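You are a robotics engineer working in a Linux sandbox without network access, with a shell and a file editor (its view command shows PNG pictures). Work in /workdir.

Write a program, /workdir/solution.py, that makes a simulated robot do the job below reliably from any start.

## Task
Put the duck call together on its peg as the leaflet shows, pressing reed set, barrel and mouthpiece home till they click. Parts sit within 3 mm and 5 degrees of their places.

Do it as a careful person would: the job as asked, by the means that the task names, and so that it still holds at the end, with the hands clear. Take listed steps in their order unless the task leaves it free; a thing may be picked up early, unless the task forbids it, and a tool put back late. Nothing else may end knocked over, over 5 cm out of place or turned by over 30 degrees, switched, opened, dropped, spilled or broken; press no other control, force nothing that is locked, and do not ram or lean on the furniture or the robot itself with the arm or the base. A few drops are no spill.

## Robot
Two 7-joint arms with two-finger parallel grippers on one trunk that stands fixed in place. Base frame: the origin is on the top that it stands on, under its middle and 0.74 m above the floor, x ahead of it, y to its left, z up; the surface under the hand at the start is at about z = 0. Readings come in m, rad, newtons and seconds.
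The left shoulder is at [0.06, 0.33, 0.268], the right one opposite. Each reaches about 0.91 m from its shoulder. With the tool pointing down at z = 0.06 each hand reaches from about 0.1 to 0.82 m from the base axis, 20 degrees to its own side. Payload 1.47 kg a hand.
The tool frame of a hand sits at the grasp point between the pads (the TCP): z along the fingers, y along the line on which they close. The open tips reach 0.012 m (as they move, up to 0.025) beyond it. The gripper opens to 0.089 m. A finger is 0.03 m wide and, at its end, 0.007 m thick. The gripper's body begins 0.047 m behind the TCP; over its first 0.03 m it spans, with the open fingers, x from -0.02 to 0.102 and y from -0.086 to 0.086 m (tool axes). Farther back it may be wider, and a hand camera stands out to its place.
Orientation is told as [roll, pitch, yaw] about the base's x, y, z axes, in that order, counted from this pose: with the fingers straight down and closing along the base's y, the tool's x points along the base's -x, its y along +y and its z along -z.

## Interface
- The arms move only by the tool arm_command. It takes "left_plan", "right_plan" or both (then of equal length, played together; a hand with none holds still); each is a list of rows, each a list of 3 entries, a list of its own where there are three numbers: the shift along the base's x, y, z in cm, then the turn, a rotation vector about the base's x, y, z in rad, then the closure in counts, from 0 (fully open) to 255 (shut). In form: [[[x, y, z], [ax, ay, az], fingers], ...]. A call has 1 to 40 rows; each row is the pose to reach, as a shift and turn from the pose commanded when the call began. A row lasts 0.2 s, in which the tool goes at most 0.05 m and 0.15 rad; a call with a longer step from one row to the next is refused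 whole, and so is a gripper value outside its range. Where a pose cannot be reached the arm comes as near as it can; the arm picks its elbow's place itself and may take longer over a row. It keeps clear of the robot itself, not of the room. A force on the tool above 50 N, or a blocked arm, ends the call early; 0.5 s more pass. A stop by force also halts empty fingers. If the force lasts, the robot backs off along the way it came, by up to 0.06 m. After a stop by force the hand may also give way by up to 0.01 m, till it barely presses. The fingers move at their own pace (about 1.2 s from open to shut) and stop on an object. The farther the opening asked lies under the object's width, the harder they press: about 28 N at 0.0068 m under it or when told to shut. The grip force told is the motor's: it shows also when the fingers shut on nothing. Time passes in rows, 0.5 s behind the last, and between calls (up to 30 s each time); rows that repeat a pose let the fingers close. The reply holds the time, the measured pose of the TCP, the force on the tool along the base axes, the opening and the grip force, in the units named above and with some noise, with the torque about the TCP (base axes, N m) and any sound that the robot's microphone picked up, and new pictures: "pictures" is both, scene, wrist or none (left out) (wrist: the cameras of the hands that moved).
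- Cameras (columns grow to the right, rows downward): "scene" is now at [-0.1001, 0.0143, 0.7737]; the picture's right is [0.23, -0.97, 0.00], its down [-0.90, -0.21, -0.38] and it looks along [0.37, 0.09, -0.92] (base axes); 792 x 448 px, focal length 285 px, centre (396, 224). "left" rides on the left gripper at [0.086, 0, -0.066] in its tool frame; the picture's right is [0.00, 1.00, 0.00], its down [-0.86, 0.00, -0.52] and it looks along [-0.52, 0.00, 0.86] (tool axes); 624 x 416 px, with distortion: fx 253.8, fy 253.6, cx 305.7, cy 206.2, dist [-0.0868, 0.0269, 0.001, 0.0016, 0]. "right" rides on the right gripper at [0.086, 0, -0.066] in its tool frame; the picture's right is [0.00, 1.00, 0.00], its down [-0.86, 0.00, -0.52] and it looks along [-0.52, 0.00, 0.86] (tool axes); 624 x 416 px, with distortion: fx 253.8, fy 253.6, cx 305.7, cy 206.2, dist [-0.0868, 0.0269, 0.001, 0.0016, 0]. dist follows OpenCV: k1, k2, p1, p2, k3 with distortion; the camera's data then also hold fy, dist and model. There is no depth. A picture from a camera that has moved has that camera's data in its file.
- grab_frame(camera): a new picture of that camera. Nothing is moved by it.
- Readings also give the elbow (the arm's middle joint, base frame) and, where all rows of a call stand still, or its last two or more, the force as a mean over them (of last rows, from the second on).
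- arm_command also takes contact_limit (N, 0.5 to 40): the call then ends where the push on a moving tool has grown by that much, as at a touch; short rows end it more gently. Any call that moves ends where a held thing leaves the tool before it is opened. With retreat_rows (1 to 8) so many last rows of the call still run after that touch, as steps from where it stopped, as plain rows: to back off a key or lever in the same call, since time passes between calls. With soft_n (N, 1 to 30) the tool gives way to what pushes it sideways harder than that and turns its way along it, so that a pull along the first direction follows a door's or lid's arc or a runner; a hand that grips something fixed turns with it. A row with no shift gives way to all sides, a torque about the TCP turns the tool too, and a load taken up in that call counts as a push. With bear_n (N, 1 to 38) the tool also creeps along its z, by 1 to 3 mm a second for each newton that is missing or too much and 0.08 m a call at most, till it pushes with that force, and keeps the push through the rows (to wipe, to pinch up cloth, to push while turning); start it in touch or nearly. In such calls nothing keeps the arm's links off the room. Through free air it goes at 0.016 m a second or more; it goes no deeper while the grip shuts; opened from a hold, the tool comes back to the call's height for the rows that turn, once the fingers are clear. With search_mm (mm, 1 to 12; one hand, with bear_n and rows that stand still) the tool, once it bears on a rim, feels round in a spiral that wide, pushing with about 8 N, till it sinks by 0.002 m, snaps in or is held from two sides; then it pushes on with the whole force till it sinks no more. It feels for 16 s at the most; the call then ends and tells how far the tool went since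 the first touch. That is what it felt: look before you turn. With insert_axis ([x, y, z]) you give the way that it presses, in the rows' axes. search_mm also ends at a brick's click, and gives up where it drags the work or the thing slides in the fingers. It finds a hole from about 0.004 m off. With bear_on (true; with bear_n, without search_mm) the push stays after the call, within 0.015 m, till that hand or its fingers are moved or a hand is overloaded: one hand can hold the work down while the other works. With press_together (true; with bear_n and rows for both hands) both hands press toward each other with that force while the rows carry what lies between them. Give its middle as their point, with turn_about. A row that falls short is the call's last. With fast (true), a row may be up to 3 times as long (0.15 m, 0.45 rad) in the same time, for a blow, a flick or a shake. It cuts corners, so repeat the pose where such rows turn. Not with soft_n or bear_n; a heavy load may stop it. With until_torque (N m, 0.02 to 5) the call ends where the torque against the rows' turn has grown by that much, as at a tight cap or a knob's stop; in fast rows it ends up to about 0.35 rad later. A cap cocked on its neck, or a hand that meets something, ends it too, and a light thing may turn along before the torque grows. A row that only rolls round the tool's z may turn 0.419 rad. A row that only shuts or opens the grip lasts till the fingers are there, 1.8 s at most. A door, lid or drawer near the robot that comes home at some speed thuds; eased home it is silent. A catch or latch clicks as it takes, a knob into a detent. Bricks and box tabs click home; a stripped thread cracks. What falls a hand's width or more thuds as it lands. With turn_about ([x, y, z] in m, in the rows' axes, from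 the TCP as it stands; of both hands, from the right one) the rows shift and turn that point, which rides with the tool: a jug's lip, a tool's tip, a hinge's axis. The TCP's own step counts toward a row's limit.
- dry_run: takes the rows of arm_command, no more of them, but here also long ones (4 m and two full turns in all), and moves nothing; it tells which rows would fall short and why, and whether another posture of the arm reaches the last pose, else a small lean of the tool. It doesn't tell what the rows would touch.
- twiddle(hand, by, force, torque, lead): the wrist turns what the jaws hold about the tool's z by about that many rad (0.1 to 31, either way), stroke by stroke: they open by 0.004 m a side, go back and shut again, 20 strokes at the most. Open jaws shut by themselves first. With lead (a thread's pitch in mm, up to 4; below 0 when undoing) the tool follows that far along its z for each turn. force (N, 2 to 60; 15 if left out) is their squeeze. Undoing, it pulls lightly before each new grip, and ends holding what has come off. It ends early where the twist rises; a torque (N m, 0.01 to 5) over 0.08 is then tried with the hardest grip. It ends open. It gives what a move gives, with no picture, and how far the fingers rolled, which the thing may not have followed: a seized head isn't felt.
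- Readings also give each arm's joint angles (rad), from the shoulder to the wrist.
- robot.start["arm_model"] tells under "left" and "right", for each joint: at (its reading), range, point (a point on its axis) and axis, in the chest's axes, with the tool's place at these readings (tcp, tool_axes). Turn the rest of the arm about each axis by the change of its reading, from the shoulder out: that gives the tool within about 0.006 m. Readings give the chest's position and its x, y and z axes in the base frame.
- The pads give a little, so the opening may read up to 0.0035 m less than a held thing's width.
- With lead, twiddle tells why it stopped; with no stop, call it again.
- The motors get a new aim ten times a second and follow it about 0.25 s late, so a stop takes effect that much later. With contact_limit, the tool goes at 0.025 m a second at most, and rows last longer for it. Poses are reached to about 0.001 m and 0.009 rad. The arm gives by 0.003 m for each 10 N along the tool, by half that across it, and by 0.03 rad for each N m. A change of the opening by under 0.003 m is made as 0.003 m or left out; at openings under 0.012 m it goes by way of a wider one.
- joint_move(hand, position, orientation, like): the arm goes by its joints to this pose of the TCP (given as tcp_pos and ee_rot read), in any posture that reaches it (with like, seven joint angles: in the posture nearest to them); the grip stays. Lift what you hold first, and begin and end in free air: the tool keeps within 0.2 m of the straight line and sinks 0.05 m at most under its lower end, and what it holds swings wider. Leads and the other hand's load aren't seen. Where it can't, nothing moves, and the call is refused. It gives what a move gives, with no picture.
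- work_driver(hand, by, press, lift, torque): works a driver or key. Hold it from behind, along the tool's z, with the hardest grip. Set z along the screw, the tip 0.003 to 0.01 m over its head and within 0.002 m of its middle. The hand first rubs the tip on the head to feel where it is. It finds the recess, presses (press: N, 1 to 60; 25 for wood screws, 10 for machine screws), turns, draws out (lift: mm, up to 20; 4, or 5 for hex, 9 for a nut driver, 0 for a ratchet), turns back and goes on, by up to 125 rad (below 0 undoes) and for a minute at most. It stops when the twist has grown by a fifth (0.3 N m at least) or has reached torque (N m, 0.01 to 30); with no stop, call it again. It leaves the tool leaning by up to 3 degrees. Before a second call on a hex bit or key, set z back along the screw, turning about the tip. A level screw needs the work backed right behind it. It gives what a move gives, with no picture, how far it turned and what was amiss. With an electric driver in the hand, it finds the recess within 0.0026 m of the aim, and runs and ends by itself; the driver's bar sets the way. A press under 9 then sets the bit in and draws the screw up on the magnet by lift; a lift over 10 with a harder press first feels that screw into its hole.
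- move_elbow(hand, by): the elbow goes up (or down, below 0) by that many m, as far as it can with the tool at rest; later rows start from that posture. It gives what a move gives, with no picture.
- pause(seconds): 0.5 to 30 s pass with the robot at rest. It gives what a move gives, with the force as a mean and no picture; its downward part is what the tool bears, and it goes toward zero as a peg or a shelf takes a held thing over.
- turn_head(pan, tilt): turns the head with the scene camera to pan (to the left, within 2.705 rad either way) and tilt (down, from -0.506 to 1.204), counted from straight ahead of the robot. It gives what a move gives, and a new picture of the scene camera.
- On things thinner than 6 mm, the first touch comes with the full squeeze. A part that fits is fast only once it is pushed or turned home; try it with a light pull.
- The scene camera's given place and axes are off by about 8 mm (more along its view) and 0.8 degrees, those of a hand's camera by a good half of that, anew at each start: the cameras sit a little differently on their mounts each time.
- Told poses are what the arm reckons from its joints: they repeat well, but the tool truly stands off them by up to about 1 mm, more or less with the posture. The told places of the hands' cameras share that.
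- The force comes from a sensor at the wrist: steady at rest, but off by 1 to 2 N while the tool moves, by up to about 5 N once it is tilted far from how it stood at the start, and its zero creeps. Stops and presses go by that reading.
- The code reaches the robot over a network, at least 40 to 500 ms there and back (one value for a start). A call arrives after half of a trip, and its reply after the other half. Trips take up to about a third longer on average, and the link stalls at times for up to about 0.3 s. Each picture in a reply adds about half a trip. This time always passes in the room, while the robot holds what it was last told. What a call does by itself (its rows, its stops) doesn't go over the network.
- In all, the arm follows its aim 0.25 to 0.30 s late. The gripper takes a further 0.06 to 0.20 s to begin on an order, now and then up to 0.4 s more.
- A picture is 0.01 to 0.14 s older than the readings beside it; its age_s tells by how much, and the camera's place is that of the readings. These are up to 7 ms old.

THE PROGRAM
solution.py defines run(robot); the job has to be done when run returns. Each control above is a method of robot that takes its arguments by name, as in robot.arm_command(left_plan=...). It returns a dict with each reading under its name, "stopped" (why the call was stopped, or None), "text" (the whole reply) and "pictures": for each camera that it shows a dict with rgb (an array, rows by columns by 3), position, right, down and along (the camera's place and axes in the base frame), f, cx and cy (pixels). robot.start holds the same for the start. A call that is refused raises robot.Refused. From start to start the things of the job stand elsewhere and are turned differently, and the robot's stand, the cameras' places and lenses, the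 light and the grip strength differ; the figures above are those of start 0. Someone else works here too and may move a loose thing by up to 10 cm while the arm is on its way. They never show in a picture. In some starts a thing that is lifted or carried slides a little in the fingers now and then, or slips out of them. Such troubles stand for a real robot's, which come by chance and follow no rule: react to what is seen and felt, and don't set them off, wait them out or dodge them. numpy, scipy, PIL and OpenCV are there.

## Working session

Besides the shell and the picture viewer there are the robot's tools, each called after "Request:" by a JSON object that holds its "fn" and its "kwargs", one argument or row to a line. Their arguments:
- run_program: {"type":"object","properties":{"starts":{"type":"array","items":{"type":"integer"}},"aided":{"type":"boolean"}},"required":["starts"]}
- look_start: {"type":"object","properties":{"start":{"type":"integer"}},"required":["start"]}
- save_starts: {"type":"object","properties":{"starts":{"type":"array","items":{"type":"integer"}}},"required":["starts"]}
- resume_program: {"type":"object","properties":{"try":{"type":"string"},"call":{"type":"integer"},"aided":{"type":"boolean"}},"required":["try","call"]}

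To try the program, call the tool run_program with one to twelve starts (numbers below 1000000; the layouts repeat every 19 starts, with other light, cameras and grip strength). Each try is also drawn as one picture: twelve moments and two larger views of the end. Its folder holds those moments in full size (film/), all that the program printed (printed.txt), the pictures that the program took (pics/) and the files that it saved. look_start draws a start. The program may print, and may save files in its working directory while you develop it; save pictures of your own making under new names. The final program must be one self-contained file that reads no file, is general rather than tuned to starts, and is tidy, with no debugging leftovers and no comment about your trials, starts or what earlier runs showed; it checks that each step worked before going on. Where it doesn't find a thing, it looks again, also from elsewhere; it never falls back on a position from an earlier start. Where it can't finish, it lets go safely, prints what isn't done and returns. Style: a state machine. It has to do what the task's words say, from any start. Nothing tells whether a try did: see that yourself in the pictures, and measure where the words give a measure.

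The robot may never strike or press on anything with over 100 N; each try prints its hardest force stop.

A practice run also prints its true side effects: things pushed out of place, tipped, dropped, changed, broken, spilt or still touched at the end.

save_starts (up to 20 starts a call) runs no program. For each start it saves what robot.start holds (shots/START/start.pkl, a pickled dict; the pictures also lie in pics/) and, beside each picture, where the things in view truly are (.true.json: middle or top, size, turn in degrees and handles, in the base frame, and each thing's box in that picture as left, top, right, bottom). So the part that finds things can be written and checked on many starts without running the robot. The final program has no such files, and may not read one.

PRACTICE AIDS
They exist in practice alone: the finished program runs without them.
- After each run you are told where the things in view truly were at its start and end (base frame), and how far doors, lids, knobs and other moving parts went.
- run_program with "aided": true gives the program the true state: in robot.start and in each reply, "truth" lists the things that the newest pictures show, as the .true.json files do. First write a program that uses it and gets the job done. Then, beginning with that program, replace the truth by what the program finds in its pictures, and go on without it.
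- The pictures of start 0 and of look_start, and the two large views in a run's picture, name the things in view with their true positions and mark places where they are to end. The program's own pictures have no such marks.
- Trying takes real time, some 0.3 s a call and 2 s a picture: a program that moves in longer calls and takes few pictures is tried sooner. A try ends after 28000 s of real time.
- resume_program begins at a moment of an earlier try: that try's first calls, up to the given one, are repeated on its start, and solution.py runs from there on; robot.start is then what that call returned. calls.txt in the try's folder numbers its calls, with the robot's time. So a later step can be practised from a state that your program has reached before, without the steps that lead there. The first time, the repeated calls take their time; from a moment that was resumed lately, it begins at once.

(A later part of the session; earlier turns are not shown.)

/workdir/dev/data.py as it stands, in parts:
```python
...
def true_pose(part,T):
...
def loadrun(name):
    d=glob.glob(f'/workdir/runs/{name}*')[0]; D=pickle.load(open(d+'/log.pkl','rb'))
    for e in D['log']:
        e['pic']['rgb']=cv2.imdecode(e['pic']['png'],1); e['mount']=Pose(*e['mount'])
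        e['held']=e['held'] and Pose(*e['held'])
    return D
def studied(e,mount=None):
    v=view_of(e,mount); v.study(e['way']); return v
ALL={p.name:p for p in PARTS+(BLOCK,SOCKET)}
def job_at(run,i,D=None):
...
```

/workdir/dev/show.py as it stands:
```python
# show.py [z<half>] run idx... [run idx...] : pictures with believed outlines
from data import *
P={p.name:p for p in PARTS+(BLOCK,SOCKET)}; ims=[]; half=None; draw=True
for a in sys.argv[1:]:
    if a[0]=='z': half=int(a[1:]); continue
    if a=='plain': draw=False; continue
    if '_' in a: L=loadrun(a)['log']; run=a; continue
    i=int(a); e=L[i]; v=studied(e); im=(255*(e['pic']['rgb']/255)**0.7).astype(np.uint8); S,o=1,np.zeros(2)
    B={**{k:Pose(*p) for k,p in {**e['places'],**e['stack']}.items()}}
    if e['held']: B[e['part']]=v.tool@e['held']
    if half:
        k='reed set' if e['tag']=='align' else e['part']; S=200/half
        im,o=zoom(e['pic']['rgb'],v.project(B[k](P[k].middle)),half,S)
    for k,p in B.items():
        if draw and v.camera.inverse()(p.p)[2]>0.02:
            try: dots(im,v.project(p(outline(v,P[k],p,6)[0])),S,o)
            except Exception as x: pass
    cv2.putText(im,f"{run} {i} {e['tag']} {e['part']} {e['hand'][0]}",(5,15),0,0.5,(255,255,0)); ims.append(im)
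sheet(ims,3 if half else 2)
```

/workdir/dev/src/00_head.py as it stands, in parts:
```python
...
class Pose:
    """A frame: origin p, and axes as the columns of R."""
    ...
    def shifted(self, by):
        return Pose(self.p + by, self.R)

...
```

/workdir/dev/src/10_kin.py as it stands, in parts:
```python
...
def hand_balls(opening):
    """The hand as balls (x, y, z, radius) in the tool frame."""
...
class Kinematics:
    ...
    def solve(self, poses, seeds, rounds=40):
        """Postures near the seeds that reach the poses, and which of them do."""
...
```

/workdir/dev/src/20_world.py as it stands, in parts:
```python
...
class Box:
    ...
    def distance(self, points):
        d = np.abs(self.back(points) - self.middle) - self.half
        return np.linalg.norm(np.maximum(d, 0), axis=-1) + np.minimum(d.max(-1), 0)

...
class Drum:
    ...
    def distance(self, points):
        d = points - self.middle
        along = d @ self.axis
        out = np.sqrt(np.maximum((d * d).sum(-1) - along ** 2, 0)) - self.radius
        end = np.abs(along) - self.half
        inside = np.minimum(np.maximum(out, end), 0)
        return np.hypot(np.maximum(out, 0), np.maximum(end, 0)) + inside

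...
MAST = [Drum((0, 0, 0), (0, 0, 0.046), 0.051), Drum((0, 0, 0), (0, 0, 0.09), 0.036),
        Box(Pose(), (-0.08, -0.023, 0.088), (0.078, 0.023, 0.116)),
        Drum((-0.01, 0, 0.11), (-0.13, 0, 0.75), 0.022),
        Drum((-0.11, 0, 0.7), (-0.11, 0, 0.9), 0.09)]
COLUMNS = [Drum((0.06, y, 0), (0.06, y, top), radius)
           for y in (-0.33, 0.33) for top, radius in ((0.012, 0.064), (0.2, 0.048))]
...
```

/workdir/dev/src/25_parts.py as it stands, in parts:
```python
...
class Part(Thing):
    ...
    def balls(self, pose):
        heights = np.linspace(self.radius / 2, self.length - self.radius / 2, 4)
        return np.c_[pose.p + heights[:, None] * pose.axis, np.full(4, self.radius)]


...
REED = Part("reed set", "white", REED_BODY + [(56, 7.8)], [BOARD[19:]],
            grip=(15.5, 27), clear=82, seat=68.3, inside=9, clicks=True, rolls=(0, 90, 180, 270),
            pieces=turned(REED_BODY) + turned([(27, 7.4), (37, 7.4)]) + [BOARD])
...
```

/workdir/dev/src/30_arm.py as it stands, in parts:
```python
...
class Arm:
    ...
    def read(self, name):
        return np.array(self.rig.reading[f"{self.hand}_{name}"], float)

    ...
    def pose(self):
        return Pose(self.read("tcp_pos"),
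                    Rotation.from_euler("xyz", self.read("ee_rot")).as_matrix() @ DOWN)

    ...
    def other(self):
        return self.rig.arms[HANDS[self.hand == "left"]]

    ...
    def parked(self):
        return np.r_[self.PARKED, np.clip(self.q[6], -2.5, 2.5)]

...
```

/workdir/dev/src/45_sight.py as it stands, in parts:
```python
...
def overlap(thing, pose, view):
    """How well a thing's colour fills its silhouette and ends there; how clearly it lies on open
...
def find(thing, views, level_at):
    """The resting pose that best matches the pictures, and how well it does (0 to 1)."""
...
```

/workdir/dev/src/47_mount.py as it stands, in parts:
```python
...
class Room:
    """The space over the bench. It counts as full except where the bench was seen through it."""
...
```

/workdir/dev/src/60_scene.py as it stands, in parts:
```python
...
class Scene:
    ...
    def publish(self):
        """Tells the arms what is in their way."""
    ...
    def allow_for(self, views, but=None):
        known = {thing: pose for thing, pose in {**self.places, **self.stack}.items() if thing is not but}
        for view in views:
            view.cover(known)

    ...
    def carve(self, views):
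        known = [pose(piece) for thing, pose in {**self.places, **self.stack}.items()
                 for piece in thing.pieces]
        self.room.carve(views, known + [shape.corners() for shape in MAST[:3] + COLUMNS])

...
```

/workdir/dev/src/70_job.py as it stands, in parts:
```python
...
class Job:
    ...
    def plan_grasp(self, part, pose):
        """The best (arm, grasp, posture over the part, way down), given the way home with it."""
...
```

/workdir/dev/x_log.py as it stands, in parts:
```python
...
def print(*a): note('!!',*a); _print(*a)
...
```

```bash
cd /workdir/runs && awk '/fit_on band/{c++} c==1' 025_start12/full.txt | head -70 | cut -c1-150
```

```text
[423s cpu40] fit_on band left
     nudge [0. 0. 0.] at [ 0.6  0.4 25. ] F [-0.6  0.3  0. ] T [-40. -90.   0.]
     nudge [0. 0. 0.] at [ 0.8 -0.4 20. ] F [-0.8  0.5  0.5] T [-40. -80.  10.]
     nudge [-0.   0.  -0.8] at [ 0.8 -0.4 20. ] F [-1.   0.9  2.8] T [-10. -40.   0.]
     nudge [-0.1  0.1 -0.8] at [ 0.8 -0.4 20. ] F [-1.1  0.9  2.8] T [-10. -50.   0.]
     nudge [-0.1  0.1 -0.8] at [ 0.8 -0.2 19.9] F [-1.1  0.8  4.4] T [-20. -20.   0.]
     nudge [-0.1  0.1 -0. ] at [ 0.7 -0.2 19.9] F [-1.1  0.7  4.2] T [-20. -30.   0.]
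     nudge [0. 0. 0.] at [-0.6 -1.7 25. ] F [-0.7  0.4 -0.3] T [ -50. -100.    0.]
     nudge [0. 0. 0.] at [-1.  -1.4 23.1] F [-0.3  0.4  0.4] T [-50. -70.   0.]
     nudge [ 0.1  0.  -0.8] at [-0.8 -1.5 23. ] F [-0.2  0.6  2.6] T [ -10. -100.    0.]
     nudge [ 0.1  0.  -0.8] at [-0.8 -1.5 23. ] F [-0.1  0.6  2.7] T [-10. -90.   0.]
     nudge [ 0.1  0.  -0.8] at [-0.7 -1.8 22.6] F [-0.4  1.   4.1] T [ 10. -80.  10.]
     nudge [ 0.   0.1 -0. ] at [-0.7 -1.8 22.6] F [-0.4  0.9  4. ] T [ 10. -80.  10.]
     nudge [ 0.   0.1 -0. ] at [-0.4 -1.6 22.2] F [-0.7  0.6  4.3] T [ 20. -70.  10.]
     nudge [ 0.  0. -0.] at [-0.4 -1.5 22.2] F [-0.6  0.6  4.1] T [ 10. -60.  10.]
     nudge [ 0.  0. -0.] at [-0.3 -1.5 22.1] F [-0.6  0.6  4. ] T [ 10. -80.  10.]
     nudge [0. 0. 0.] at [ 1.1  1.5 24.8] F [-0.6  0.3 -0.1] T [-40. -90.   0.]
     nudge [0. 0. 0.] at [ 1.2  1.  20.4] F [-0.8  0.3  0.3] T [-50. -70.   0.]
     nudge [-0.   0.  -0.8] at [ 1.5  1.6 20.4] F [-1.1 -0.2  2.7] T [-80. -30.   0.]
     nudge [-0.1 -0.1 -0.8] at [ 1.5  1.6 20.3] F [-1.1 -0.2  2.8] T [-80. -30.   0.]
     nudge [-0.1 -0.1 -0.8] at [ 1.1  1.  19.6] F [-1.1  0.4  4.1] T [-60. -10.   0.]
     nudge [-0.1  0.  -0. ] at [ 1.1  1.  19.5] F [-1.1  0.4  4. ] T [-80. -30.   0.]
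     nudge [-0.1  0.  -0. ] at [ 1.2  1.  19.5] F [-0.9  0.4  4. ] T [-70. -10.   0.]
     nudge [0. 0. 0.] at [ 1.1 -0.4 24.5] F [-0.5  0.4 -0.2] T [-50. -70.  10.]
     nudge [0. 0. 0.] at [ 1.3 -0.6 19.8] F [-0.5  0.4  0.3] T [-20. -40.   0.]
     nudge [ 0.   0.  -0.8] at [ 1.3 -0.6 19.8] F [-0.8  0.9  2.7] T [ 30. -30.   0.]
     nudge [-0.   0.1 -0.8] at [ 1.3 -0.6 19.7] F [-0.7  1.   2.7] T [ 10. -30.   0.]
     nudge [-0.   0.1 -0.8] at [ 1.4 -0.9 19.8] F [-1.   1.2  4.7] T [ 60. -20.   0.]
     nudge [-0.1  0.1 -0. ] at [ 1.4 -0.9 19.7] F [-1.   1.2  4.7] T [ 60. -10.   0.]
     nudge [0. 0. 0.] at [-0.7  0.4 24.6] F [-0.4  0.3 -0.1] T [-40. -50.  10.]
     nudge [0. 0. 0.] at [-0.7  0.1 19.8] F [-0.2  0.2  0.5] T [-30. -60.   0.]
     nudge [ 0.  -0.  -0.8] at [-0.5 -0.  19.6] F [0.3 0.3 2.6] T [ -20. -100.    0.]
     nudge [ 0.1  0.  -0.8] at [-0.5 -0.  19.6] F [0.3 0.2 2.8] T [ -30. -110.    0.]
     nudge [ 0.1 -0.  -0.8] at [-0.2 -0.2 19.5] F [0.2 0.8 4.6] T [ -10. -120.   10.]
     nudge [ 0.1  0.1 -0. ] at [-0.2 -0.2 19.4] F [0.1 0.7 4.6] T [ -10. -130.   10.]
     nudge [0. 0. 0.] at [-1.8 -1.5 24.6] F [-0.4  0.3 -0.1] T [-40. -60.   0.]
     nudge [0. 0. 0.] at [-1.2 -1.9 22.5] F [-0.4  0.4  0.3] T [-20. -40.  10.]
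     nudge [ 0.   0.  -0.8] at [-1.6 -1.9 22.4] F [0.  0.6 2.7] T [ 10. -90.   0.]
     nudge [ 0.1  0.  -0.8] at [-1.6 -1.9 22.4] F [-0.1  0.6  2.8] T [ 10. -90.   0.]
     nudge [ 0.   0.  -0.8] at [-1.4 -2.2 22.1] F [-0.3  0.9  4.2] T [ 30. -60.  10.]
     nudge [ 0.   0.1 -0. ] at [-1.5 -2.2 22.1] F [-0.5  0.8  4.3] T [ 20. -90.  10.]
     nudge [-0.   0.1 -0. ] at [-1.5 -2.2 22.1] F [-0.4  0.6  4.2] T [ 40. -60.  10.]
     nudge [0. 0. 0.] at [ 1.9  2.8 26. ] F [-0.4  0.3 -0.2] T [-30. -50.   0.]
     nudge [0. 0. 0.] at [ 2.1  2.1 23.4] F [-0.3  0.4  0.4] T [-50. -50.   0.]
     nudge [ 0.   0.  -0.8] at [ 2.1  1.9 23.3] F [-0.4  0.5  2.7] T [-70.   0.   0.]
     nudge [ 0.   0.  -0.8] at [ 2.1  2.  23.3] F [-0.5  0.5  2.7] T [-70. -10.   0.]
     nudge [-0.   0.  -0.8] at [ 2.2  1.6 23. ] F [-0.7  0.6  4.1] T [-60.  30. -10.]
     nudge [-0.  0. -0.] at [ 2.2  1.6 23. ] F [-0.6  0.6  4.1] T [-50.  40.   0.]
     nudge [-0.  0. -0.] at [ 2.2  1.6 23. ] F [-0.6  0.5  4.1] T [-50.  20.   0.]
[522s cpu40] set_down band left
     nudge [0. 0. 0.] at [-109.1  -80.8  -64.4] F [-0.3  0.4  0. ] T [-40. -40.   0.]
     nudge [0. 0. 0.] at [-109.3  -80.5 -114.1] F [-0.4  0.3  0.2] T [-40. -40.  10.]
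     nudge [-0.  -0.  -0.8] at [-109.2  -80.7 -114.2] F [-0.3  0.9  2.8] T [-40.   0.   0.]
     nudge [ 0.   0.1 -0. ] at [-109.2  -80.7 -114.2] F [-0.2  0.8  2.9] T [-30.  20.   0.]
     nudge [ 0.   0.1 -0. ] at [-109.2  -80.7 -114.2] F [-0.2  0.6  2.9] T [-30.  10.   0.]
     nudge [0.  0.  0.5] at [-109.2  -80.6 -114.2] F [-0.4  0.5  0.8] T [-40. -50.   0.]
   pic 32
   update band [ 140. -120.    6.] z1.0 d[ 0.2  1.2 -0. ] 0deg
[546s cpu42] seek band left
[546s cpu42] approach band left
   pic 33
   update band [ 140. -120.    6.] z1.0 d[ 0.4  1.  -0. ] 0deg
   grasp (0, 1) wide 57 cost 0.0
[552s cpu45] pick band left
   pic 34
[564s cpu45] carry band left
   heard thud
   STOP joint_move stopped (left hand): the held thing left the tool; the commanded pose is now the measured one
!! carry: a move was stopped: stopped (left hand): the held thing left the tool; the commanded pose is now the measured one
[568s cpu45] recover band left
```

```bash
cd /workdir/runs && awk '/seek barrel/{c++} c>=1' 025_start13/full.txt | head -30 | cut -c1-190; echo; awk '/seek reed/{c++} c>=1' 025_start14/full.txt | grep -v nudge | head -60 | cut -c1-170
```

```text
[356s cpu34] seek barrel left
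[356s cpu34] approach barrel left
   REFUSED joint_move it found no way there; nothing moved right [1.38, 0.44, 0.03, 1.92, -0.02, 0.8, -0.38]
[370s cpu35] approach barrel right
   REFUSED joint_move it found no way there; nothing moved right [1.94, 0.52, -0.6, 1.9, 0.38, 0.85, -0.65]
[373s cpu35] approach barrel right
   REFUSED joint_move it found no way there; nothing moved right [0.82, 0.53, 0.65, 1.9, -0.42, 0.86, -0.12]
[378s cpu36] approach barrel right
   REFUSED joint_move it found no way there; nothing moved right [1.38, 0.44, 0.03, 1.92, -0.02, 0.8, -0.38]
[380s cpu37] approach barrel right
   REFUSED joint_move it found no way there; nothing moved right [0.82, 0.53, 0.65, 1.9, -0.42, 0.86, -0.12]
[382s cpu38] approach barrel right
   REFUSED joint_move it found no way there; nothing moved right [1.94, 0.52, -0.6, 1.9, 0.38, 0.85, -0.65]
[386s cpu38] approach barrel right
   REFUSED joint_move it found no way there; nothing moved right [1.38, 0.44, 0.03, 1.92, -0.02, 0.8, -0.38]
[388s cpu39] approach barrel right
   REFUSED joint_move it found no way there; nothing moved right [1.94, 0.52, -0.6, 1.9, 0.38, 0.85, -0.65]
[390s cpu40] approach barrel right
   REFUSED joint_move it found no way there; nothing moved right [0.82, 0.53, 0.65, 1.9, -0.42, 0.86, -0.12]
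[392s cpu41] approach barrel right
   REFUSED joint_move it found no way there; nothing moved right [1.38, 0.44, 0.03, 1.92, -0.02, 0.8, -0.38]
[394s cpu41] approach barrel right
   REFUSED joint_move it found no way there; nothing moved right [1.94, 0.52, -0.6, 1.9, 0.38, 0.85, -0.65]
[396s cpu42] approach barrel right
   REFUSED joint_move it found no way there; nothing moved right [0.82, 0.53, 0.65, 1.9, -0.42, 0.86, -0.12]
[398s cpu43] approach barrel right
   REFUSED joint_move it found no way there; nothing moved right [1.38, 0.44, 0.03, 1.92, -0.02, 0.8, -0.38]
[400s cpu43] approach barrel right
   REFUSED joint_move it found no way there; nothing moved right [1.94, 0.52, -0.6, 1.9, 0.38, 0.85, -0.65]
[402s cpu44] approach barrel right

[178s cpu25] seek reed set left
[178s cpu25] approach reed set left
!! approach: no way to take the reed set was found
[178s cpu25] recover reed set left
[181s cpu25] seek reed set left
   pic 14
   update reed [200. 105.   8.] z0.1 d[-0.7  0.9 -0.2] 6deg | barr [ 236. -176.   16.] z-0.0 d[-0.4 -0.5  0.2] 1deg | band [378. -24.   6.] z1.0 d[-1.   0.5 -0. ] 0deg | 
[190s cpu26] approach reed set left
   pic 15
   update reed [200. 104.   8.] z-0.0 d[-0.7  0.3 -0.2] 0deg | mout [101.  38.  14.] z1.0 d[ 0.3 -0.1 -0. ] 0deg
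   grasp (80, 1) wide 38 cost 0.0
[206s cpu29] pick reed set right
   pic 16
   STOP arm_command stopped in row 4 (right hand): the held thing left the tool; the commanded pose is now the measured one
!! pick: a move was stopped: stopped in row 4 (right hand): the held thing left the tool; the commanded pose is now the measured one
[217s cpu29] recover reed set right
[222s cpu29] seek reed set right
   pic 17
   update reed [ -53. -616.    8.] z0.0 d[-270.9 -720.6   -0.2] 101deg | barr [ 235. -175.   16.] z-0.0 d[-0.7 -0.3  0.2] 0deg | band [378. -24.   6.] z1.0 d[-1.3  0.8 -0
[230s cpu30] approach reed set right
!! approach: no way to take the reed set was found
[230s cpu30] recover reed set right
[234s cpu30] seek reed set right
   pic 18
   update reed [ -54. -618.    8.] z-0.0 d[-271.5 -722.8   -0.2] 102deg | barr [ 235. -175.   16.] z-0.0 d[-0.7 -0.2  0.2] 0deg | band [378. -24.   6.] z1.0 d[-1.3  0.8 -
[236s cpu31] approach reed set right
!! approach: no way to take the reed set was found
[236s cpu31] recover reed set right
[240s cpu31] seek reed set right
   pic 19
   update reed [215. 105.   8.] z-0.0 d[-2.5  0.3 -0.2] 5deg | barr [ 235. -175.   16.] z-0.0 d[-0.7 -0.3  0.2] 0deg | band [378. -24.   6.] z1.0 d[-1.3  0.8 -0. ] 0deg |
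[242s cpu32] approach reed set right
   pic 20
   update reed [216. 105.   8.] z-0.0 d[-1.6 -0.2 -0.2] 2deg | mout [102.  38.  14.] z1.0 d[ 0.5 -0.1 -0. ] 0deg
   grasp (80, 1) wide 38 cost 0.0
[254s cpu34] pick reed set right
   pic 21
[265s cpu34] carry reed set right
   pic 22 held err d[-0.7 -0.5  0.2] 2deg w 15.5
[279s cpu35] fit_on reed set right
   heard snap
[316s cpu35] check reed set right
   pic 23
   on stack [-0.1  0.1  0.1] tilt 0.6 yaw 55.5 0.39 d[-0.5 -0.2  0.4] 1deg [([0.25, -0.09, 0.096], 144.0, 0)]
   pic 24
   on stack [-0.2 -0.  -0.1] tilt 0.9 yaw 56.3 0.43 d[-0.6 -0.4  0.2] 1deg [([0.25, -0.09, 0.096], 144.0, 0)]
   pic 25
   on stack [-0.3  0.  -0.1] tilt 0.8 yaw 53.5 0.49 d[-0.7 -0.3  0.2] 1deg [([0.25, -0.09, 0.096], 144.0, 0)]
[334s cpu36] align barrel right
   pic 26
   pic 27
   on stack [-0.3 -0.2 -0.2] tilt 0.6 yaw 54.7 0.58 d[-0.6 -0.5  0.1] 1deg [([0.25, -0.09, 0.096], 144.0, 0)]
[374s cpu37] align barrel right
   pic 28
   pic 29
   on stack [-0.  -0.  -2.1] tilt 0.3 yaw -179.6 0.59 d[-0.2 -0.2 -1.8] 0deg [([0.25, -0.09, 0.096], -89.0, 0)]
[382s cpu38] seek barrel right
[382s cpu38] approach barrel right
   pic 30
   update barr [ 237. -176.   16.] z-0.0 d[ 0.8 -0.6  0.2] 1deg
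```

```bash
cd /workdir/dev && cat > hops.py <<'E'
import sys,glob,re,collections
S=collections.defaultdict(list)
for pre in sys.argv[1:]:
  for d in sorted(glob.glob(f'/workdir/runs/{pre}*')):
    try: T=open(d+'/full.txt').read()
    except OSError: continue
    for m in re.finditer(r'\[(\d+)s cpu\d+\] fit_on (\w+)[^\n]*\n(.*?)\[(\d+)s cpu\d+\] (\w+)',T,re.S):
        z=[float(x.split()[-1]) for x in re.findall(r'at \[(.*?)\]',m[3])]
        hops=1+sum(b-a>1.5 for a,b in zip(z,z[1:]) if b>10)
        S[m[2]].append(f"{hops}{'' if m[5]=='check' else '!'}{'*' if 'snap' in m[3] else ''}({min(z):.0f},{int(m[4])-int(m[1])}s)" if z else '?')
for k,v in S.items(): print(k,' '.join(v))
E
python3 hops.py 021 022 024 025
```

```text
insert 1(-0,29s) 1(-0,28s) 1(-0,34s) 1(-0,32s) 1(-0,38s) 1(1,33s) 1(0,23s) 1(0,30s) 1(-0,29s) 1(-0,24s) 1(-0,29s) 1(-0,27s) 1(0,26s) 1(0,26s) 1(-0,29s) 1(0,29s) 1(-0,28s)
reed 1*(-0,67s) 1*(-1,40s) 1*(-1,31s) 1*(-0,29s) 1*(1,37s) 4*(1,108s) 1*(0,32s) 1*(-2,32s) 1*(-1,32s) 1*(-0,36s) 1*(-1,33s) 1*(-1,34s) 1*(-1,29s) 1*(-1,37s) 1*(-0,37s) 1*(-0,38s)
barrel 1*(3,58s) 1*(2,53s) 1*(0,52s) 1*(-0,54s) 1*(0,45s) 1*(1,66s) 1*(2,42s) 1*(1,53s) 1*(0,47s) 1*(1,53s) 1*(2,51s) 1*(1,58s) 1*(1,59s) 1*(3,56s)
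band 1(0,31s) 3(1,58s) 3(0,57s) 1(0,33s) 1(0,25s) 2(14,57s) 2(11,53s) 1(1,25s) 1(1,27s) 5(-0,99s) 4(0,71s) 7!(19,99s) 7!(19,90s) 1(1,26s) 1(-0,29s) 2(0,37s) 1(10,40s)
mouthpiece 1*(0,51s) 1*(-0,38s) 1*(0,42s) 1*(0,41s) 1*(0,41s) 1*(1,42s) 1*(-0,38s) 1*(0,50s) 1*(0,41s) 1*(0,48s) 1*(0,40s) 1*(0,50s) 1*(0,39s) 1*(-0,45s)
```

```bash
cd /workdir/dev && cat > prof.py <<'E'
import sys,glob,re
part=sys.argv[1]
for pre in sys.argv[2:]:
  for d in sorted(glob.glob(f'/workdir/runs/{pre}*')):
    try: T=open(d+'/full.txt').read()
    except OSError: continue
    for m in re.finditer(r'\[(\d+)s cpu\d+\] fit_on '+part+r'[^\n]*\n(.*?)\[(\d+)s cpu\d+\] (\w+)',T,re.S):
        R=[[float(x) for x in (a+' '+f).split()] for a,f in re.findall(r'at \[(.*?)\] F \[(.*?)\]',m[2])]
        k=max([0]+[i+1 for i in range(len(R)-1) if R[i+1][2]-R[i][2]>1.5 and R[i+1][2]>10])
        print(d.split('/')[-1],' '.join(f'{r[2]:.1f}:{r[5]-R[k][5]:.1f}' for r in R[k:])[:230])
E
python3 prof.py band 021 022 024 025
```

```text
021_start1 25.6:0.0 0.3:0.9 0.2:3.0 0.2:3.2 0.2:3.0 0.2:5.1 0.2:5.0 0.2:4.7 0.2:3.3 0.3:1.4
022_start3 25.3:0.0 21.8:0.7 21.8:2.9 21.6:2.9 19.2:0.0 1.5:0.8 1.4:3.1 1.4:3.2 1.6:5.1 1.6:4.8 1.6:4.8 1.6:1.1
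024_start0 25.0:0.0 1.2:0.4 1.2:0.6 1.1:0.1 0.9:2.9 0.9:3.0 0.4:4.0 0.4:3.8 0.4:3.9 0.4:3.5 0.4:0.6
024_start4 25.2:0.0 19.2:0.7 19.2:2.8 19.2:2.7 16.9:-0.1 0.1:0.6 0.2:3.0 0.1:2.8 0.1:4.9 0.0:4.9 0.1:2.9 0.1:3.1 0.1:1.1
024_start5 25.2:0.0 0.2:0.8 0.2:3.0 0.2:3.0 0.2:5.0 0.2:5.0 0.2:2.9 0.2:3.1 0.2:1.2
024_start6 25.0:0.0 22.4:0.2 22.3:2.5 22.3:2.6 21.7:3.5 21.7:3.3 21.2:3.6 21.2:3.3 18.6:0.9 18.5:2.2 18.4:2.9 15.9:0.1 13.9:-0.1 13.9:-0.2 13.6:0.1 13.6:2.7 13.6:2.8 13.6:4.4 13.6:4.5 13.6:4.4 13.6:2.8 13.6:0.7
024_start6 25.3:0.0 17.4:0.9 17.3:3.1 16.4:0.8 16.3:3.0 16.0:4.9 16.0:4.9 15.8:4.8 13.8:0.4 11.5:0.4 11.5:3.1 11.3:3.4 10.8:4.5 10.7:4.4 10.6:3.7 10.6:3.5 10.6:1.2
024_start7 25.0:0.0 0.7:0.7 0.7:3.2 0.7:3.3 0.7:5.2 0.7:4.7 0.7:4.6 0.7:3.2 0.7:0.3
024_start8 25.5:0.0 1.4:0.5 1.3:2.8 1.3:2.9 1.2:4.3 1.2:4.4 1.1:2.9 1.1:3.1 1.1:1.0
025_start10 24.9:0.0 -0.1:0.4 -0.1:2.8 -0.1:2.8 -0.2:4.2 -0.2:4.1 -0.2:4.2 -0.1:2.9 -0.1:3.0 -0.1:1.0
025_start11 24.7:0.0 0.5:0.4 0.5:2.5 0.4:2.5 0.1:4.4 0.1:4.4 0.1:4.3 0.1:4.4 0.2:0.6
025_start12 26.0:0.0 23.4:0.6 23.3:2.9 23.3:2.9 23.0:4.3 23.0:4.3 23.0:4.3
025_start12 25.5:0.0 22.6:0.6 22.5:3.0 22.5:3.0 22.4:4.3 22.4:4.4
025_start12 25.0:0.0 0.6:0.5 0.6:2.8 0.6:2.8 0.6:4.7 0.6:4.6 0.6:2.9 0.6:3.0 0.6:3.0 0.6:0.8
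025_start13 24.6:0.0 -0.5:0.7 -0.5:2.9 -0.5:3.1 -0.5:4.9 -0.5:4.9 -0.5:2.8 -0.5:2.9 -0.5:2.9 -0.5:0.8
025_start14 25.2:0.0 0.7:0.9 0.6:3.1 0.6:3.3 0.4:4.6 0.2:4.5 0.2:4.2 0.2:4.5 0.2:3.3 0.2:1.4
025_start9 25.6:0.0 22.6:-0.3 22.5:-0.3 22.1:-0.4 22.1:-0.5 18.5:0.1 18.5:0.1 11.2:0.0 11.2:0.0 10.8:0.4 10.4:2.5 10.4:2.7 9.9:3.9 9.9:2.9 9.7:4.5 9.6:4.5 9.5:4.4 9.5:3.4 9.5:1.2
```

```bash
cd /workdir/runs && grep -h -E "REFUSED|DRY" 02[2-5]*/full.txt | sort | uniq -c | cut -c1-260; awk '/seek barrel/{c++} c>=1' 025_start13/full.txt | grep -v nudge| sed -n '30,70p' | cut -c1-150 | grep -v "approach barrel right" | tail -22
```

```text
      1    DRY right hand would fall short: row 3 (row 3: the arm would meet the robot's body; short by 0.015 m and 0.0 rad; no clear posture rea [1.49, 0.38, -0.0, 2.04, -0.46, 0.68, -1.53]
      1    DRY right hand would fall short: row 3 (row 3: the arm would meet the robot's body; short by 0.015 m and 0.0 rad; no clear posture reaches the last pose from here; it does with the tool turned by [0.227, 
      1    DRY right hand would fall short: row 3 (row 3: the arm would meet the robot's body; short by 0.016 m and 0.0 rad; no clear posture reaches the last pose from here; it does with the tool turned by [0.087, 
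      2    DRY right hand would fall short: row 3 (row 3: the arm would meet the robot's body; short by 0.016 m and 0.0 rad; no clear posture reaches the last pose from here; it does with the tool turned by [0.227, 
      4    DRY right hand would fall short: row 3 (row 3: the arm would meet the robot's body; short by 0.017 m and 0.0 rad; no clear posture reaches the last pose from here; it does with the tool turned by [0.087, 
      1    DRY right hand would fall short: row 3 (row 3: the arm would meet the robot's body; short by 0.017 m and 0.0 rad; no clear posture reaches the last pose from here; it does with the tool turned by [0.227, 
      4    DRY right hand would fall short: row 3 (row 3: the arm would meet the robot's body; short by 0.018 m and 0.0 rad; no clear posture reaches the last pose from here; it does with the tool turned by [0.087, 
      1    DRY right hand would fall short: row 3 (row 3: the arm would meet the robot's body; short by 0.018 m and 0.0 rad; no clear posture reaches the last pose from here; it does with the tool turned by [0.227, 
      5    REFUSED joint_move it found no way there; nothing moved
      5    REFUSED joint_move it found no way there; nothing moved right [0.82, 0.53, 0.65, 1.9, -0.42, 0.86, -0.12]
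      5    REFUSED joint_move it found no way there; nothing moved right [1.38, 0.44, 0.03, 1.92, -0.02, 0.8, -0.38]
      5    REFUSED joint_move it found no way there; nothing moved right [1.94, 0.52, -0.6, 1.9, 0.38, 0.85, -0.65]
   pic 31
[500s cpu52] carry barrel right
   pic 32 held err d[-0.4 -0.5  1.8] 1deg w 34.1
[517s cpu52] fit_on barrel right
   heard snap
[575s cpu52] check barrel right
   pic 33
   on stack [ 0.5 -0.6  0.8] tilt 0.3 yaw -15.8 0.73 d[-0.4 -1.2  0.8] 0deg [([0.25, 0.16, 0.1], 143.0, 0)]
[583s cpu53] seek band right
[583s cpu53] approach band right
   pic 34
   update band [ 32. 143.   6.] z1.0 d[ 0.3 -0.1 -0. ] 0deg | mout [217. 284.  14.] z1.0 d[-0.3 -1.6 -0. ] 0deg
   grasp (0, 1) wide 57 cost 0.0
[593s cpu56] pick band right
   pic 35
[607s cpu56] carry band right
   pic 36 held err d[-0.1  0.3 -0.8] 0deg w 32.8
[625s cpu56] fit_on band right
[654s cpu56] check band right
   pic 37
   on stack [ 0.1 -0.5 -0.5] tilt 0.8 yaw -5.1 0.74 d[ 0.4 -0.2 -0.5] 1deg [([0.249, 0.159, 0.12], 77.0, 0)]
[660s cpu56] seek mouthpiece right
```

```bash
cd /workdir/runs && awk '/seek barrel/{c++} c>=1' 025_start13/full.txt | grep -v nudge| sed -n '30,50p' | cut -c1-150; cd ../dev; cat > t28.py <<'E'
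from data import *
D=loadrun('025_start13'); L=D['log']
for i,e in enumerate(L[24:33],24): print(i,e['tag'],e['hand'],{h:np.round(q,2) for h,q in e['q'].items()})
J=job_at('025_start13',26,D); R=J.rig.arms['right']; Lf=J.rig.arms['left']
for q in ([0.82, 0.53, 0.65, 1.9, -0.42, 0.86, -0.12],[1.38, 0.44, 0.03, 1.92, -0.02, 0.8, -0.38],[1.94, 0.52, -0.6, 1.9, 0.38, 0.85, -0.65],[1.49, 0.38, -0.0, 2.04, -0.46, 0.68, -1.53]):
    q=np.array(q); P=R.model.pose(q); print('tcp',P.p,'axis',P.axis,'x',P.R[:,0])
    c,r=R.model.balls(q[None],hand_balls(0.054)); c=c[0]
    c2,r2=Lf.model.balls(Lf.parked()[None],hand_balls(0.05)); c2=c2[0]
    d=np.linalg.norm(c[:,None]-c2,axis=2)-r[:,None]-r2; k=np.unravel_index(d.argmin(),d.shape); print('  other arm',d.min(),k,c[k[0]],c2[k[1]])
    for s in MAST+COLUMNS:
        d=s.distance(c[4:])-r[4:]; print('  ',round(d.min(),3),d.argmin()+4,end='')
    print()
E
python3 t28.py
```

```text
[402s cpu44] approach barrel right
   REFUSED joint_move it found no way there; nothing moved right [0.82, 0.53, 0.65, 1.9, -0.42, 0.86, -0.12]
[404s cpu45] approach barrel right
   DRY right hand would fall short: row 3 (row 3: the arm would meet the robot's body; short by 0.015 m and 0.0 rad; no clear posture rea [1.49, 0.38,
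[410s cpu46] approach barrel right
   pic 27
   update barr [153. 197.  16.] z-0.0 d[0.1 0.1 0.2] 1deg | band [ 32. 144.   6.] z1.0 d[ 0.2  0.6 -0. ] 0deg | mout [217. 285.  14.] z1.0 d[ 0.3 -1.1
   grasp None wide 89 cost 0.0
[428s cpu48] pick barrel right
   pic 28
[441s cpu48] set_down barrel right
   pic 29
   update barr [200.  20.  16.] z0.0 d[-0.3 -0.2  0.2] 0deg | band [ 32. 144.   6.] z1.0 d[-0.2  0.7 -0. ] 0deg
[479s cpu49] seek barrel right
[479s cpu49] approach barrel right
   pic 30
   update barr [200.  20.  16.] z0.0 d[-0.2  0.   0.2] 0deg
   grasp (55, 1) wide 54 cost 0.0
[489s cpu52] pick barrel right
   pic 31
[500s cpu52] carry barrel right
24 align left {'left': array([ 0.67, -0.7 ,  0.12,  2.73,  0.05,  1.15,  2.54]), 'right': array([ 1.  , -0.38, -1.68,  1.59, -0.38,  1.57, -1.15])}
25 align left {'left': array([ 0.92, -0.89, -0.15,  2.84, -0.16,  1.14,  0.74]), 'right': array([ 1.  , -0.38, -1.68,  1.59, -0.38,  1.57, -1.15])}
26 align left {'left': array([ 0.63, -0.83,  0.18,  2.81,  0.08,  1.15,  1.31]), 'right': array([ 1.  , -0.38, -1.68,  1.59, -0.38,  1.57, -1.15])}
27 approach right {'left': array([ 1.  , -0.35, -1.7 ,  1.6 , -0.35,  1.55,  1.31]), 'right': array([ 0.45,  0.81,  1.12,  1.89, -0.86,  1.04,  1.72])}
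28 pick right {'left': array([ 1.  , -0.35, -1.7 ,  1.6 , -0.35,  1.55,  1.31]), 'right': array([ 0.51,  0.88,  1.01,  1.89, -0.93,  0.96,  1.75])}
29 set_down right {'left': array([ 1.  , -0.35, -1.7 ,  1.6 , -0.35,  1.55,  1.31]), 'right': array([ 0.74, -0.08,  0.45,  2.56,  0.06,  0.65,  0.62])}
30 approach right {'left': array([ 1.  , -0.35, -1.7 ,  1.6 , -0.35,  1.55,  1.31]), 'right': array([ 1.42,  0.31,  0.  ,  2.1 , -0.38,  1.24, -0.45])}
31 pick right {'left': array([ 1.  , -0.35, -1.7 ,  1.6 , -0.35,  1.55,  1.31]), 'right': array([ 1.41,  0.43,  0.01,  2.11, -0.4 ,  1.14, -0.4 ])}
32 carry right {'left': array([ 1.  , -0.35, -1.7 ,  1.6 , -0.35,  1.55,  1.31]), 'right': array([ 1.55,  0.09,  0.01,  2.55,  1.03, -0.61, -0.52])}
tcp [0.15  0.205 0.08 ] axis [ 0.002 -0.01  -1.   ] x [-0.234  0.972 -0.01 ]
  other arm 0.0484572403089566 (np.int64(19), np.int64(0)) [0.138 0.255 0.209] [0.06  0.33  0.268]
   0.165 37   0.165 38   0.151 38   0.168 10   0.236 8   0.387 4   0.204 4   0.081 30   0.007 16   0.356 4   0.113 16
tcp [0.148 0.203 0.074] axis [-0.001 -0.018 -1.   ] x [-0.229  0.973 -0.017]
  other arm 0.05094487770557716 (np.int64(19), np.int64(0)) [0.137 0.254 0.204] [0.06  0.33  0.268]
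   0.161 37   0.162 38   0.149 38   0.122 9   0.18 8   0.395 4   0.21 4   0.079 30   0.007 16   0.355 4   0.109 16
tcp [0.153 0.205 0.078] axis [-0.    -0.013 -1.   ] x [-0.22   0.975 -0.012]
  other arm 0.05203533483216872 (np.int64(19), np.int64(0)) [0.142 0.255 0.207] [0.06  0.33  0.268]
   0.166 37   0.166 38   0.152 38   0.053 8   0.152 7   0.388 4   0.205 4   0.081 30   0.011 16   0.345 4   0.115 16
tcp [0.146 0.2   0.078] axis [ 0.285  0.068 -0.956] x [-0.93  -0.22  -0.293]
  other arm 0.03744896545917301 (np.int64(15), np.int64(1)) [0.088 0.187 0.272] [-0.003  0.289  0.268]
   0.123 16   0.121 16   0.116 38   0.088 10   0.165 8   0.399 4   0.213 4   0.071 49   0.028 57   0.357 4   0.111 17
```

```bash
cd /workdir/dev; cat > t28.py <<'E'
from data import *
D=loadrun('025_start13')
J=job_at('025_start13',26,D); R=J.rig.arms['right']; Lf=J.rig.arms['left']
q=np.array([1.49, 0.38, -0.0, 2.04, -0.46, 0.68, -1.53]); P=R.model.pose(q)
for dz in (0,0.02,0.035,0.05):
    q2=R.model.solve([P.shifted(-dz*Z)],q[None])[0]
    c,r=R.model.balls(q2,hand_balls(0.054)); c=c[0]
    c2,r2=Lf.model.balls(Lf.parked()[None],hand_balls(0.05)); c2=c2[0]
    d=np.linalg.norm(c[:,None]-c2,axis=2)-r[:,None]-r2; k=np.unravel_index(d.argmin(),d.shape); print(dz,'  other arm',round(d.min(),3),k,end='')
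    for s in MAST+COLUMNS[2:4]+COLUMNS[5:]:
        d=s.distance(c[4:])-r[4:]; print('  ',round(d.min(),3),d.argmin()+4,end='')
    print()
print(c[15],c[21],c[57],c[56],r[[15,21,57,56]])
rows=[]
for d in sorted(glob.glob('/workdir/runs/02[4-5]*')):
    for i,e in enumerate(pickle.load(open(d+'/log.pkl','rb'))['log']):
        if 'q' not in e: continue
        A=J.rig.arms[e['hand']]; c,r=A.model.balls(e['q'][e['hand']][None],hand_balls(e['w'])); c=c[0]
        g=np.min([s.distance(c[4:])-r[4:] for s in COLUMNS],0); m=np.min([s.distance(c[4:])-r[4:] for s in MAST],0)
        c2,r2=A.other.model.balls(e['q'][A.other.hand][None],hand_balls(0.05)); dd=np.linalg.norm(c[:,None]-c2[0],axis=2)-r[:,None]-r2
        rows.append((g.min(),g.argmin()+4,m.min(),m.argmin()+4,dd.min(),dd.min(1).argmin(),d[-11:],i,e['hand']))
for k in (0,2,4):
    print([(round(r[k],3),int(r[k+1]),r[-3][2:],r[-2],r[-1][0]) for r in sorted(rows,key=lambda r:r[k])[:6]])
E
python3 t28.py
```

```text
0   other arm 0.037 (np.int64(15), np.int64(1))   0.123 16   0.121 16   0.116 38   0.088 10   0.165 8   0.071 49   0.028 57   0.111 17
0.02   other arm 0.034 (np.int64(14), np.int64(1))   0.114 16   0.119 16   0.114 38   0.087 10   0.174 8   0.061 49   0.028 57   0.101 57
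0.035   other arm 0.03 (np.int64(14), np.int64(1))   0.109 16   0.118 16   0.114 38   0.087 10   0.182 8   0.057 49   0.028 57   0.095 57
0.05   other arm 0.027 (np.int64(14), np.int64(1))   0.106 16   0.118 16   0.114 38   0.087 10   0.185 5   0.049 56   0.028 57   0.091 57
[0.088 0.187 0.222] [0.147 0.201 0.196] [0.116 0.25  0.086] [0.124 0.244 0.065] [0.045 0.025 0.021 0.019]
[(np.float64(0.027), 16, '24_start0', 38, 'r'), (np.float64(0.027), 16, '24_start0', 39, 'r'), (np.float64(0.027), 16, '24_start0', 40, 'r'), (np.float64(0.031), 16, '24_start0', 29, 'r'), (np.float64(0.032), 16, '24_start0', 31, 'r'), (np.float64(0.032), 16, '24_start0', 30, 'r')]
[(np.float64(0.007), 34, '24_start6', 55, 'r'), (np.float64(0.007), 58, '24_start5', 26, 'l'), (np.float64(0.007), 58, '24_start5', 25, 'l'), (np.float64(0.009), 22, '24_start0', 45, 'r'), (np.float64(0.01), 56, '24_start7', 31, 'l'), (np.float64(0.01), 58, '5_start14', 40, 'r')]
[(np.float64(0.036), 14, '24_start0', 22, 'l'), (np.float64(0.036), 14, '5_start12', 19, 'r'), (np.float64(0.039), 14, '24_start7', 18, 'r'), (np.float64(0.046), 14, '24_start0', 30, 'r'), (np.float64(0.047), 14, '24_start0', 31, 'r'), (np.float64(0.048), 13, '24_start5', 18, 'r')]
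```

```bash
cd /workdir/dev; grep -E "update" ../runs/025_start14/full.txt | head -5 | cut -c1-330; cat > t29.py <<'E'
from data import *
D=loadrun('025_start14'); L=D['log']
J=job_at('025_start14',14,D); sc=J.scene; sc.room=Room()
sc.places={ALL[k]:Pose(*p) for k,p in L[6]['places'].items()}; st=sc.stack; sc.stack={}
V=[studied(e,L[9]['mount'] if e['hand']==L[9]['hand'] else L[7]['mount']) for e in L[:6]]; print([e['hand'] for e in L[:10]])
sc.carve(V); sc.stack=st
sc.places={ALL[k]:Pose(*p) for k,p in L[13]['places'].items()}; sc.publish()
P=sc.places[REED]; print(P.p,P.R)
print(J.plan_grasp(REED,P))
H=sc.room.full.reshape(Room.SHAPE).sum(2)
i,j=((P.p-Room.LOW)/0.01).astype(int)[:2]
print(H[i-8:i+14,j-12:j+13])
E
python3 t29.py
```

```text
   update peg  [249.4 -89.6   9. ] z1.0  | sock [309.4  40.6  10. ] z1.0 
   update inse [307. 113.  31.] z1.0 d[-1.2 -0.1 -0.5] 0deg | reed [ 670. -425.    8.] z0.0 d[ 469.3 -528.9   -0.2] 79deg | barr [ 235. -175.   16.] z-0.0 d[-0.8 -0.4  0.2] 1deg | band [378. -23.   6.] z1.0 d[-1.   1.5 -0. ] 0deg | mout [100.  39.  14.] z1.0 d[-1.   0.6  0. ] 0deg
   update peg  [250.  -90.2   9. ] z1.0  | sock [310.1  40.5  10. ] z1.0  | barr [ 236. -176.   16.] z-0.0 d[ 0.2 -0.8  0.2] 0deg | band [379. -25.   6.] z1.0 d[ 0.2  0.4 -0. ] 0deg | mout [102.  37.  14.] z1.0 d[ 1.  -0.6 -0. ] 0deg
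   update inse [308. 113.  32.] z1.0 d[ 0.1 -0.3 -0.5] 0deg | band [380. -25.   6.] z1.0 d[ 1.   0.3 -0. ] 0deg | mout [103.  38.  14.] z1.0 d[ 2.1  0.5 -0. ] 0deg
   update reed [200. 105.   8.] z0.1 d[-0.7  0.9 -0.2] 6deg | barr [ 236. -176.   16.] z-0.0 d[-0.4 -0.5  0.2] 1deg | band [378. -24.   6.] z1.0 d[-1.   0.5 -0. ] 0deg | mout [101.  38.  14.] z1.0 d[-0.2  0.1 -0. ] 0deg
['left', 'left', 'left', 'right', 'right', 'right', 'right', 'right', 'left', 'left']
[ 0.671 -0.397  0.008] [[-0.09   0.996 -0.016]
 [ 0.001 -0.016 -1.   ]
 [-0.996 -0.09   0.001]]
None
[[ 0  0  0  0  0  0  0  0  0  0  0  0  0  0  0  0  0  0  0  0  0  0  0  0 22]
 [ 0  0  0  0  0  0  0  0  0  0  0  0  0  0  0  0  0  0  0  0  0  0  0  0 24]
 [ 0  0  0  0  0  0  0  0  0  0  0  0  0  0  0  0  0  0  0  0  0  0  0  0 26]
 [ 0  0  0  0  0  0  0  0  0  0  0  0  0  0  0  0  0  0  0  0  0  0  0  0 23]
 [ 0  0  0  0  0  0  0  0  0  0  0  0  0  0  0  0  0  0  0  0  0  0  0  0 21]
 [ 0  0  0  0  0  0  0  0  0  2  3  6  7  9 10 10 10 11 11 12 14 15 17 18 18]
 [ 0  0  0  0  0  0  0  0  1  3  4  4  4  4  5  6  7  8 10 11 13 13 13 13 13]
 [ 0  0  0  0  0  0  0  0  0  0  0  0  0  1  2  4  6  7  9  9  9  9  9  9  8]
 [ 0  0  0  0  0  0  0  0  0  0  0  0  0  0  2  4  4  4  4  4  4  0  1  0  0]
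 [ 0  0  0  0  0  0  0  0  0  0  0  0  0  0  0  0  0  0  0  0  0  0  0  0  0]
 [28 28 28 28 28 28 28 28 28 28 28 28 28 28 28 28 28 28 28 28 28 28 28 28 28]
 [28 28 28 28 28 28 28 28 28 28 28 28 28 28 28 28 28 28 28 28 28 28 28 28 28]
 [28 28 28 28 28 28 28 28 28 28 28 28 28 28 28 28 28 28 28 28 28 28 28 28 28]
 [28 28 28 28 28 28 28 28 28 28 28 28 28 28 28 28 28 28 28 28 28 28 28 28 28]
 [28 28 28 28 28 28 28 28 28 28 28 28 28 28 28 28 28 28 28 28 28 28 28 28 28]
 [28 28 28 28 28 28 28 28 28 28 28 28 28 28 28 28 28 28 28 28 28 28 28 28 28]
 [28 28 28 28 28 28 28 28 28 28 28 28 28 28 28 28 28 28 28 28 28 28 28 28 28]
 [28 28 28 28 28 28 28 28 28 28 28 28 28 28 28 28 28 28 28 28 28 28 28 28 28]
 [28 28 28 28 28 28 28 28 28 28 28 28 28 28 28 28 28 28 28 28 28 28 28 28 28]
 [28 28 28 28 28 28 28 28 28 28 28 28 28 28 28 28 28 28 28 28 28 28 28 28 28]
 [28 28 28 28 28 28 28 28 28 28 28 28 28 28 28 28 28 28 28 28 28 28 28 28 28]]
```

```bash
cd /workdir/dev; python3 show.py 025_start14 3 4 17 18; cat > t29.py <<'E'
from data import *
D=loadrun('025_start14'); L=D['log']
for idx,ref in (((0,1,2,3,4,5),13),((17,),17),((17,18),18)):
    J=job_at('025_start14',ref,D); sc=J.scene
    m={e['hand']:e['mount'] for e in L[6:]}
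    V=[studied(L[i],m[L[i]['hand']]) for i in idx]
    sc.allow_for(V,but=REED)
    P,s=find(REED,V,sc.level_at); print(idx,P(REED.middle),s,[np.round(overlap(REED,P,v),2) for v in V])
    T=true_pose(REED,L[idx[-1]]['truth'] or []) or true_pose(REED,L[2]['truth'])
    P,s=find(REED,V,lambda p:0.0 if np.linalg.norm(p-T.p)<0.1 else None); print('  true',T(REED.middle),P and P(REED.middle),s,P and [np.round(overlap(REED,P,v),2) for v in V])
E
python3 t29.py
```

```text
(0, 1, 2, 3, 4, 5) [0.471 0.107 0.008] 0.3766561427642132 [array([0.72, 1.  , 1.  ]), array([0.56, 1.  , 1.  ]), array([0.66, 1.  , 1.  ]), array([0., 0., 0.]), array([0.51, 1.  , 1.  ]), array([0., 0., 0.])]
  true [0.201 0.104 0.008] [0.2   0.105 0.008] 0.5586880721139226 [array([0.6, 1. , 1. ]), array([0.6, 1. , 1. ]), array([0.78, 1.  , 1.  ]), array([0.37, 1.  , 0.28]), array([0., 0., 0.]), array([0.66, 1.  , 1.  ])]
(17,) [-0.053 -0.616  0.008] 0.524837638216617 [array([0.74, 1.  , 0.81])]
  true [0.218 0.105 0.008] [0.215 0.105 0.008] 0.5588189131007552 [array([0.58, 1.  , 1.  ])]
(17, 18) [-0.052 -0.615  0.008] 0.5582349876484939 [array([0.72, 1.  , 0.84]), array([0.72, 1.  , 0.84])]
  true [0.218 0.105 0.008] [0.215 0.105 0.008] 0.5587659746333572 [array([0.58, 1.  , 1.  ]), array([0.58, 1.  , 1.  ])]
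```

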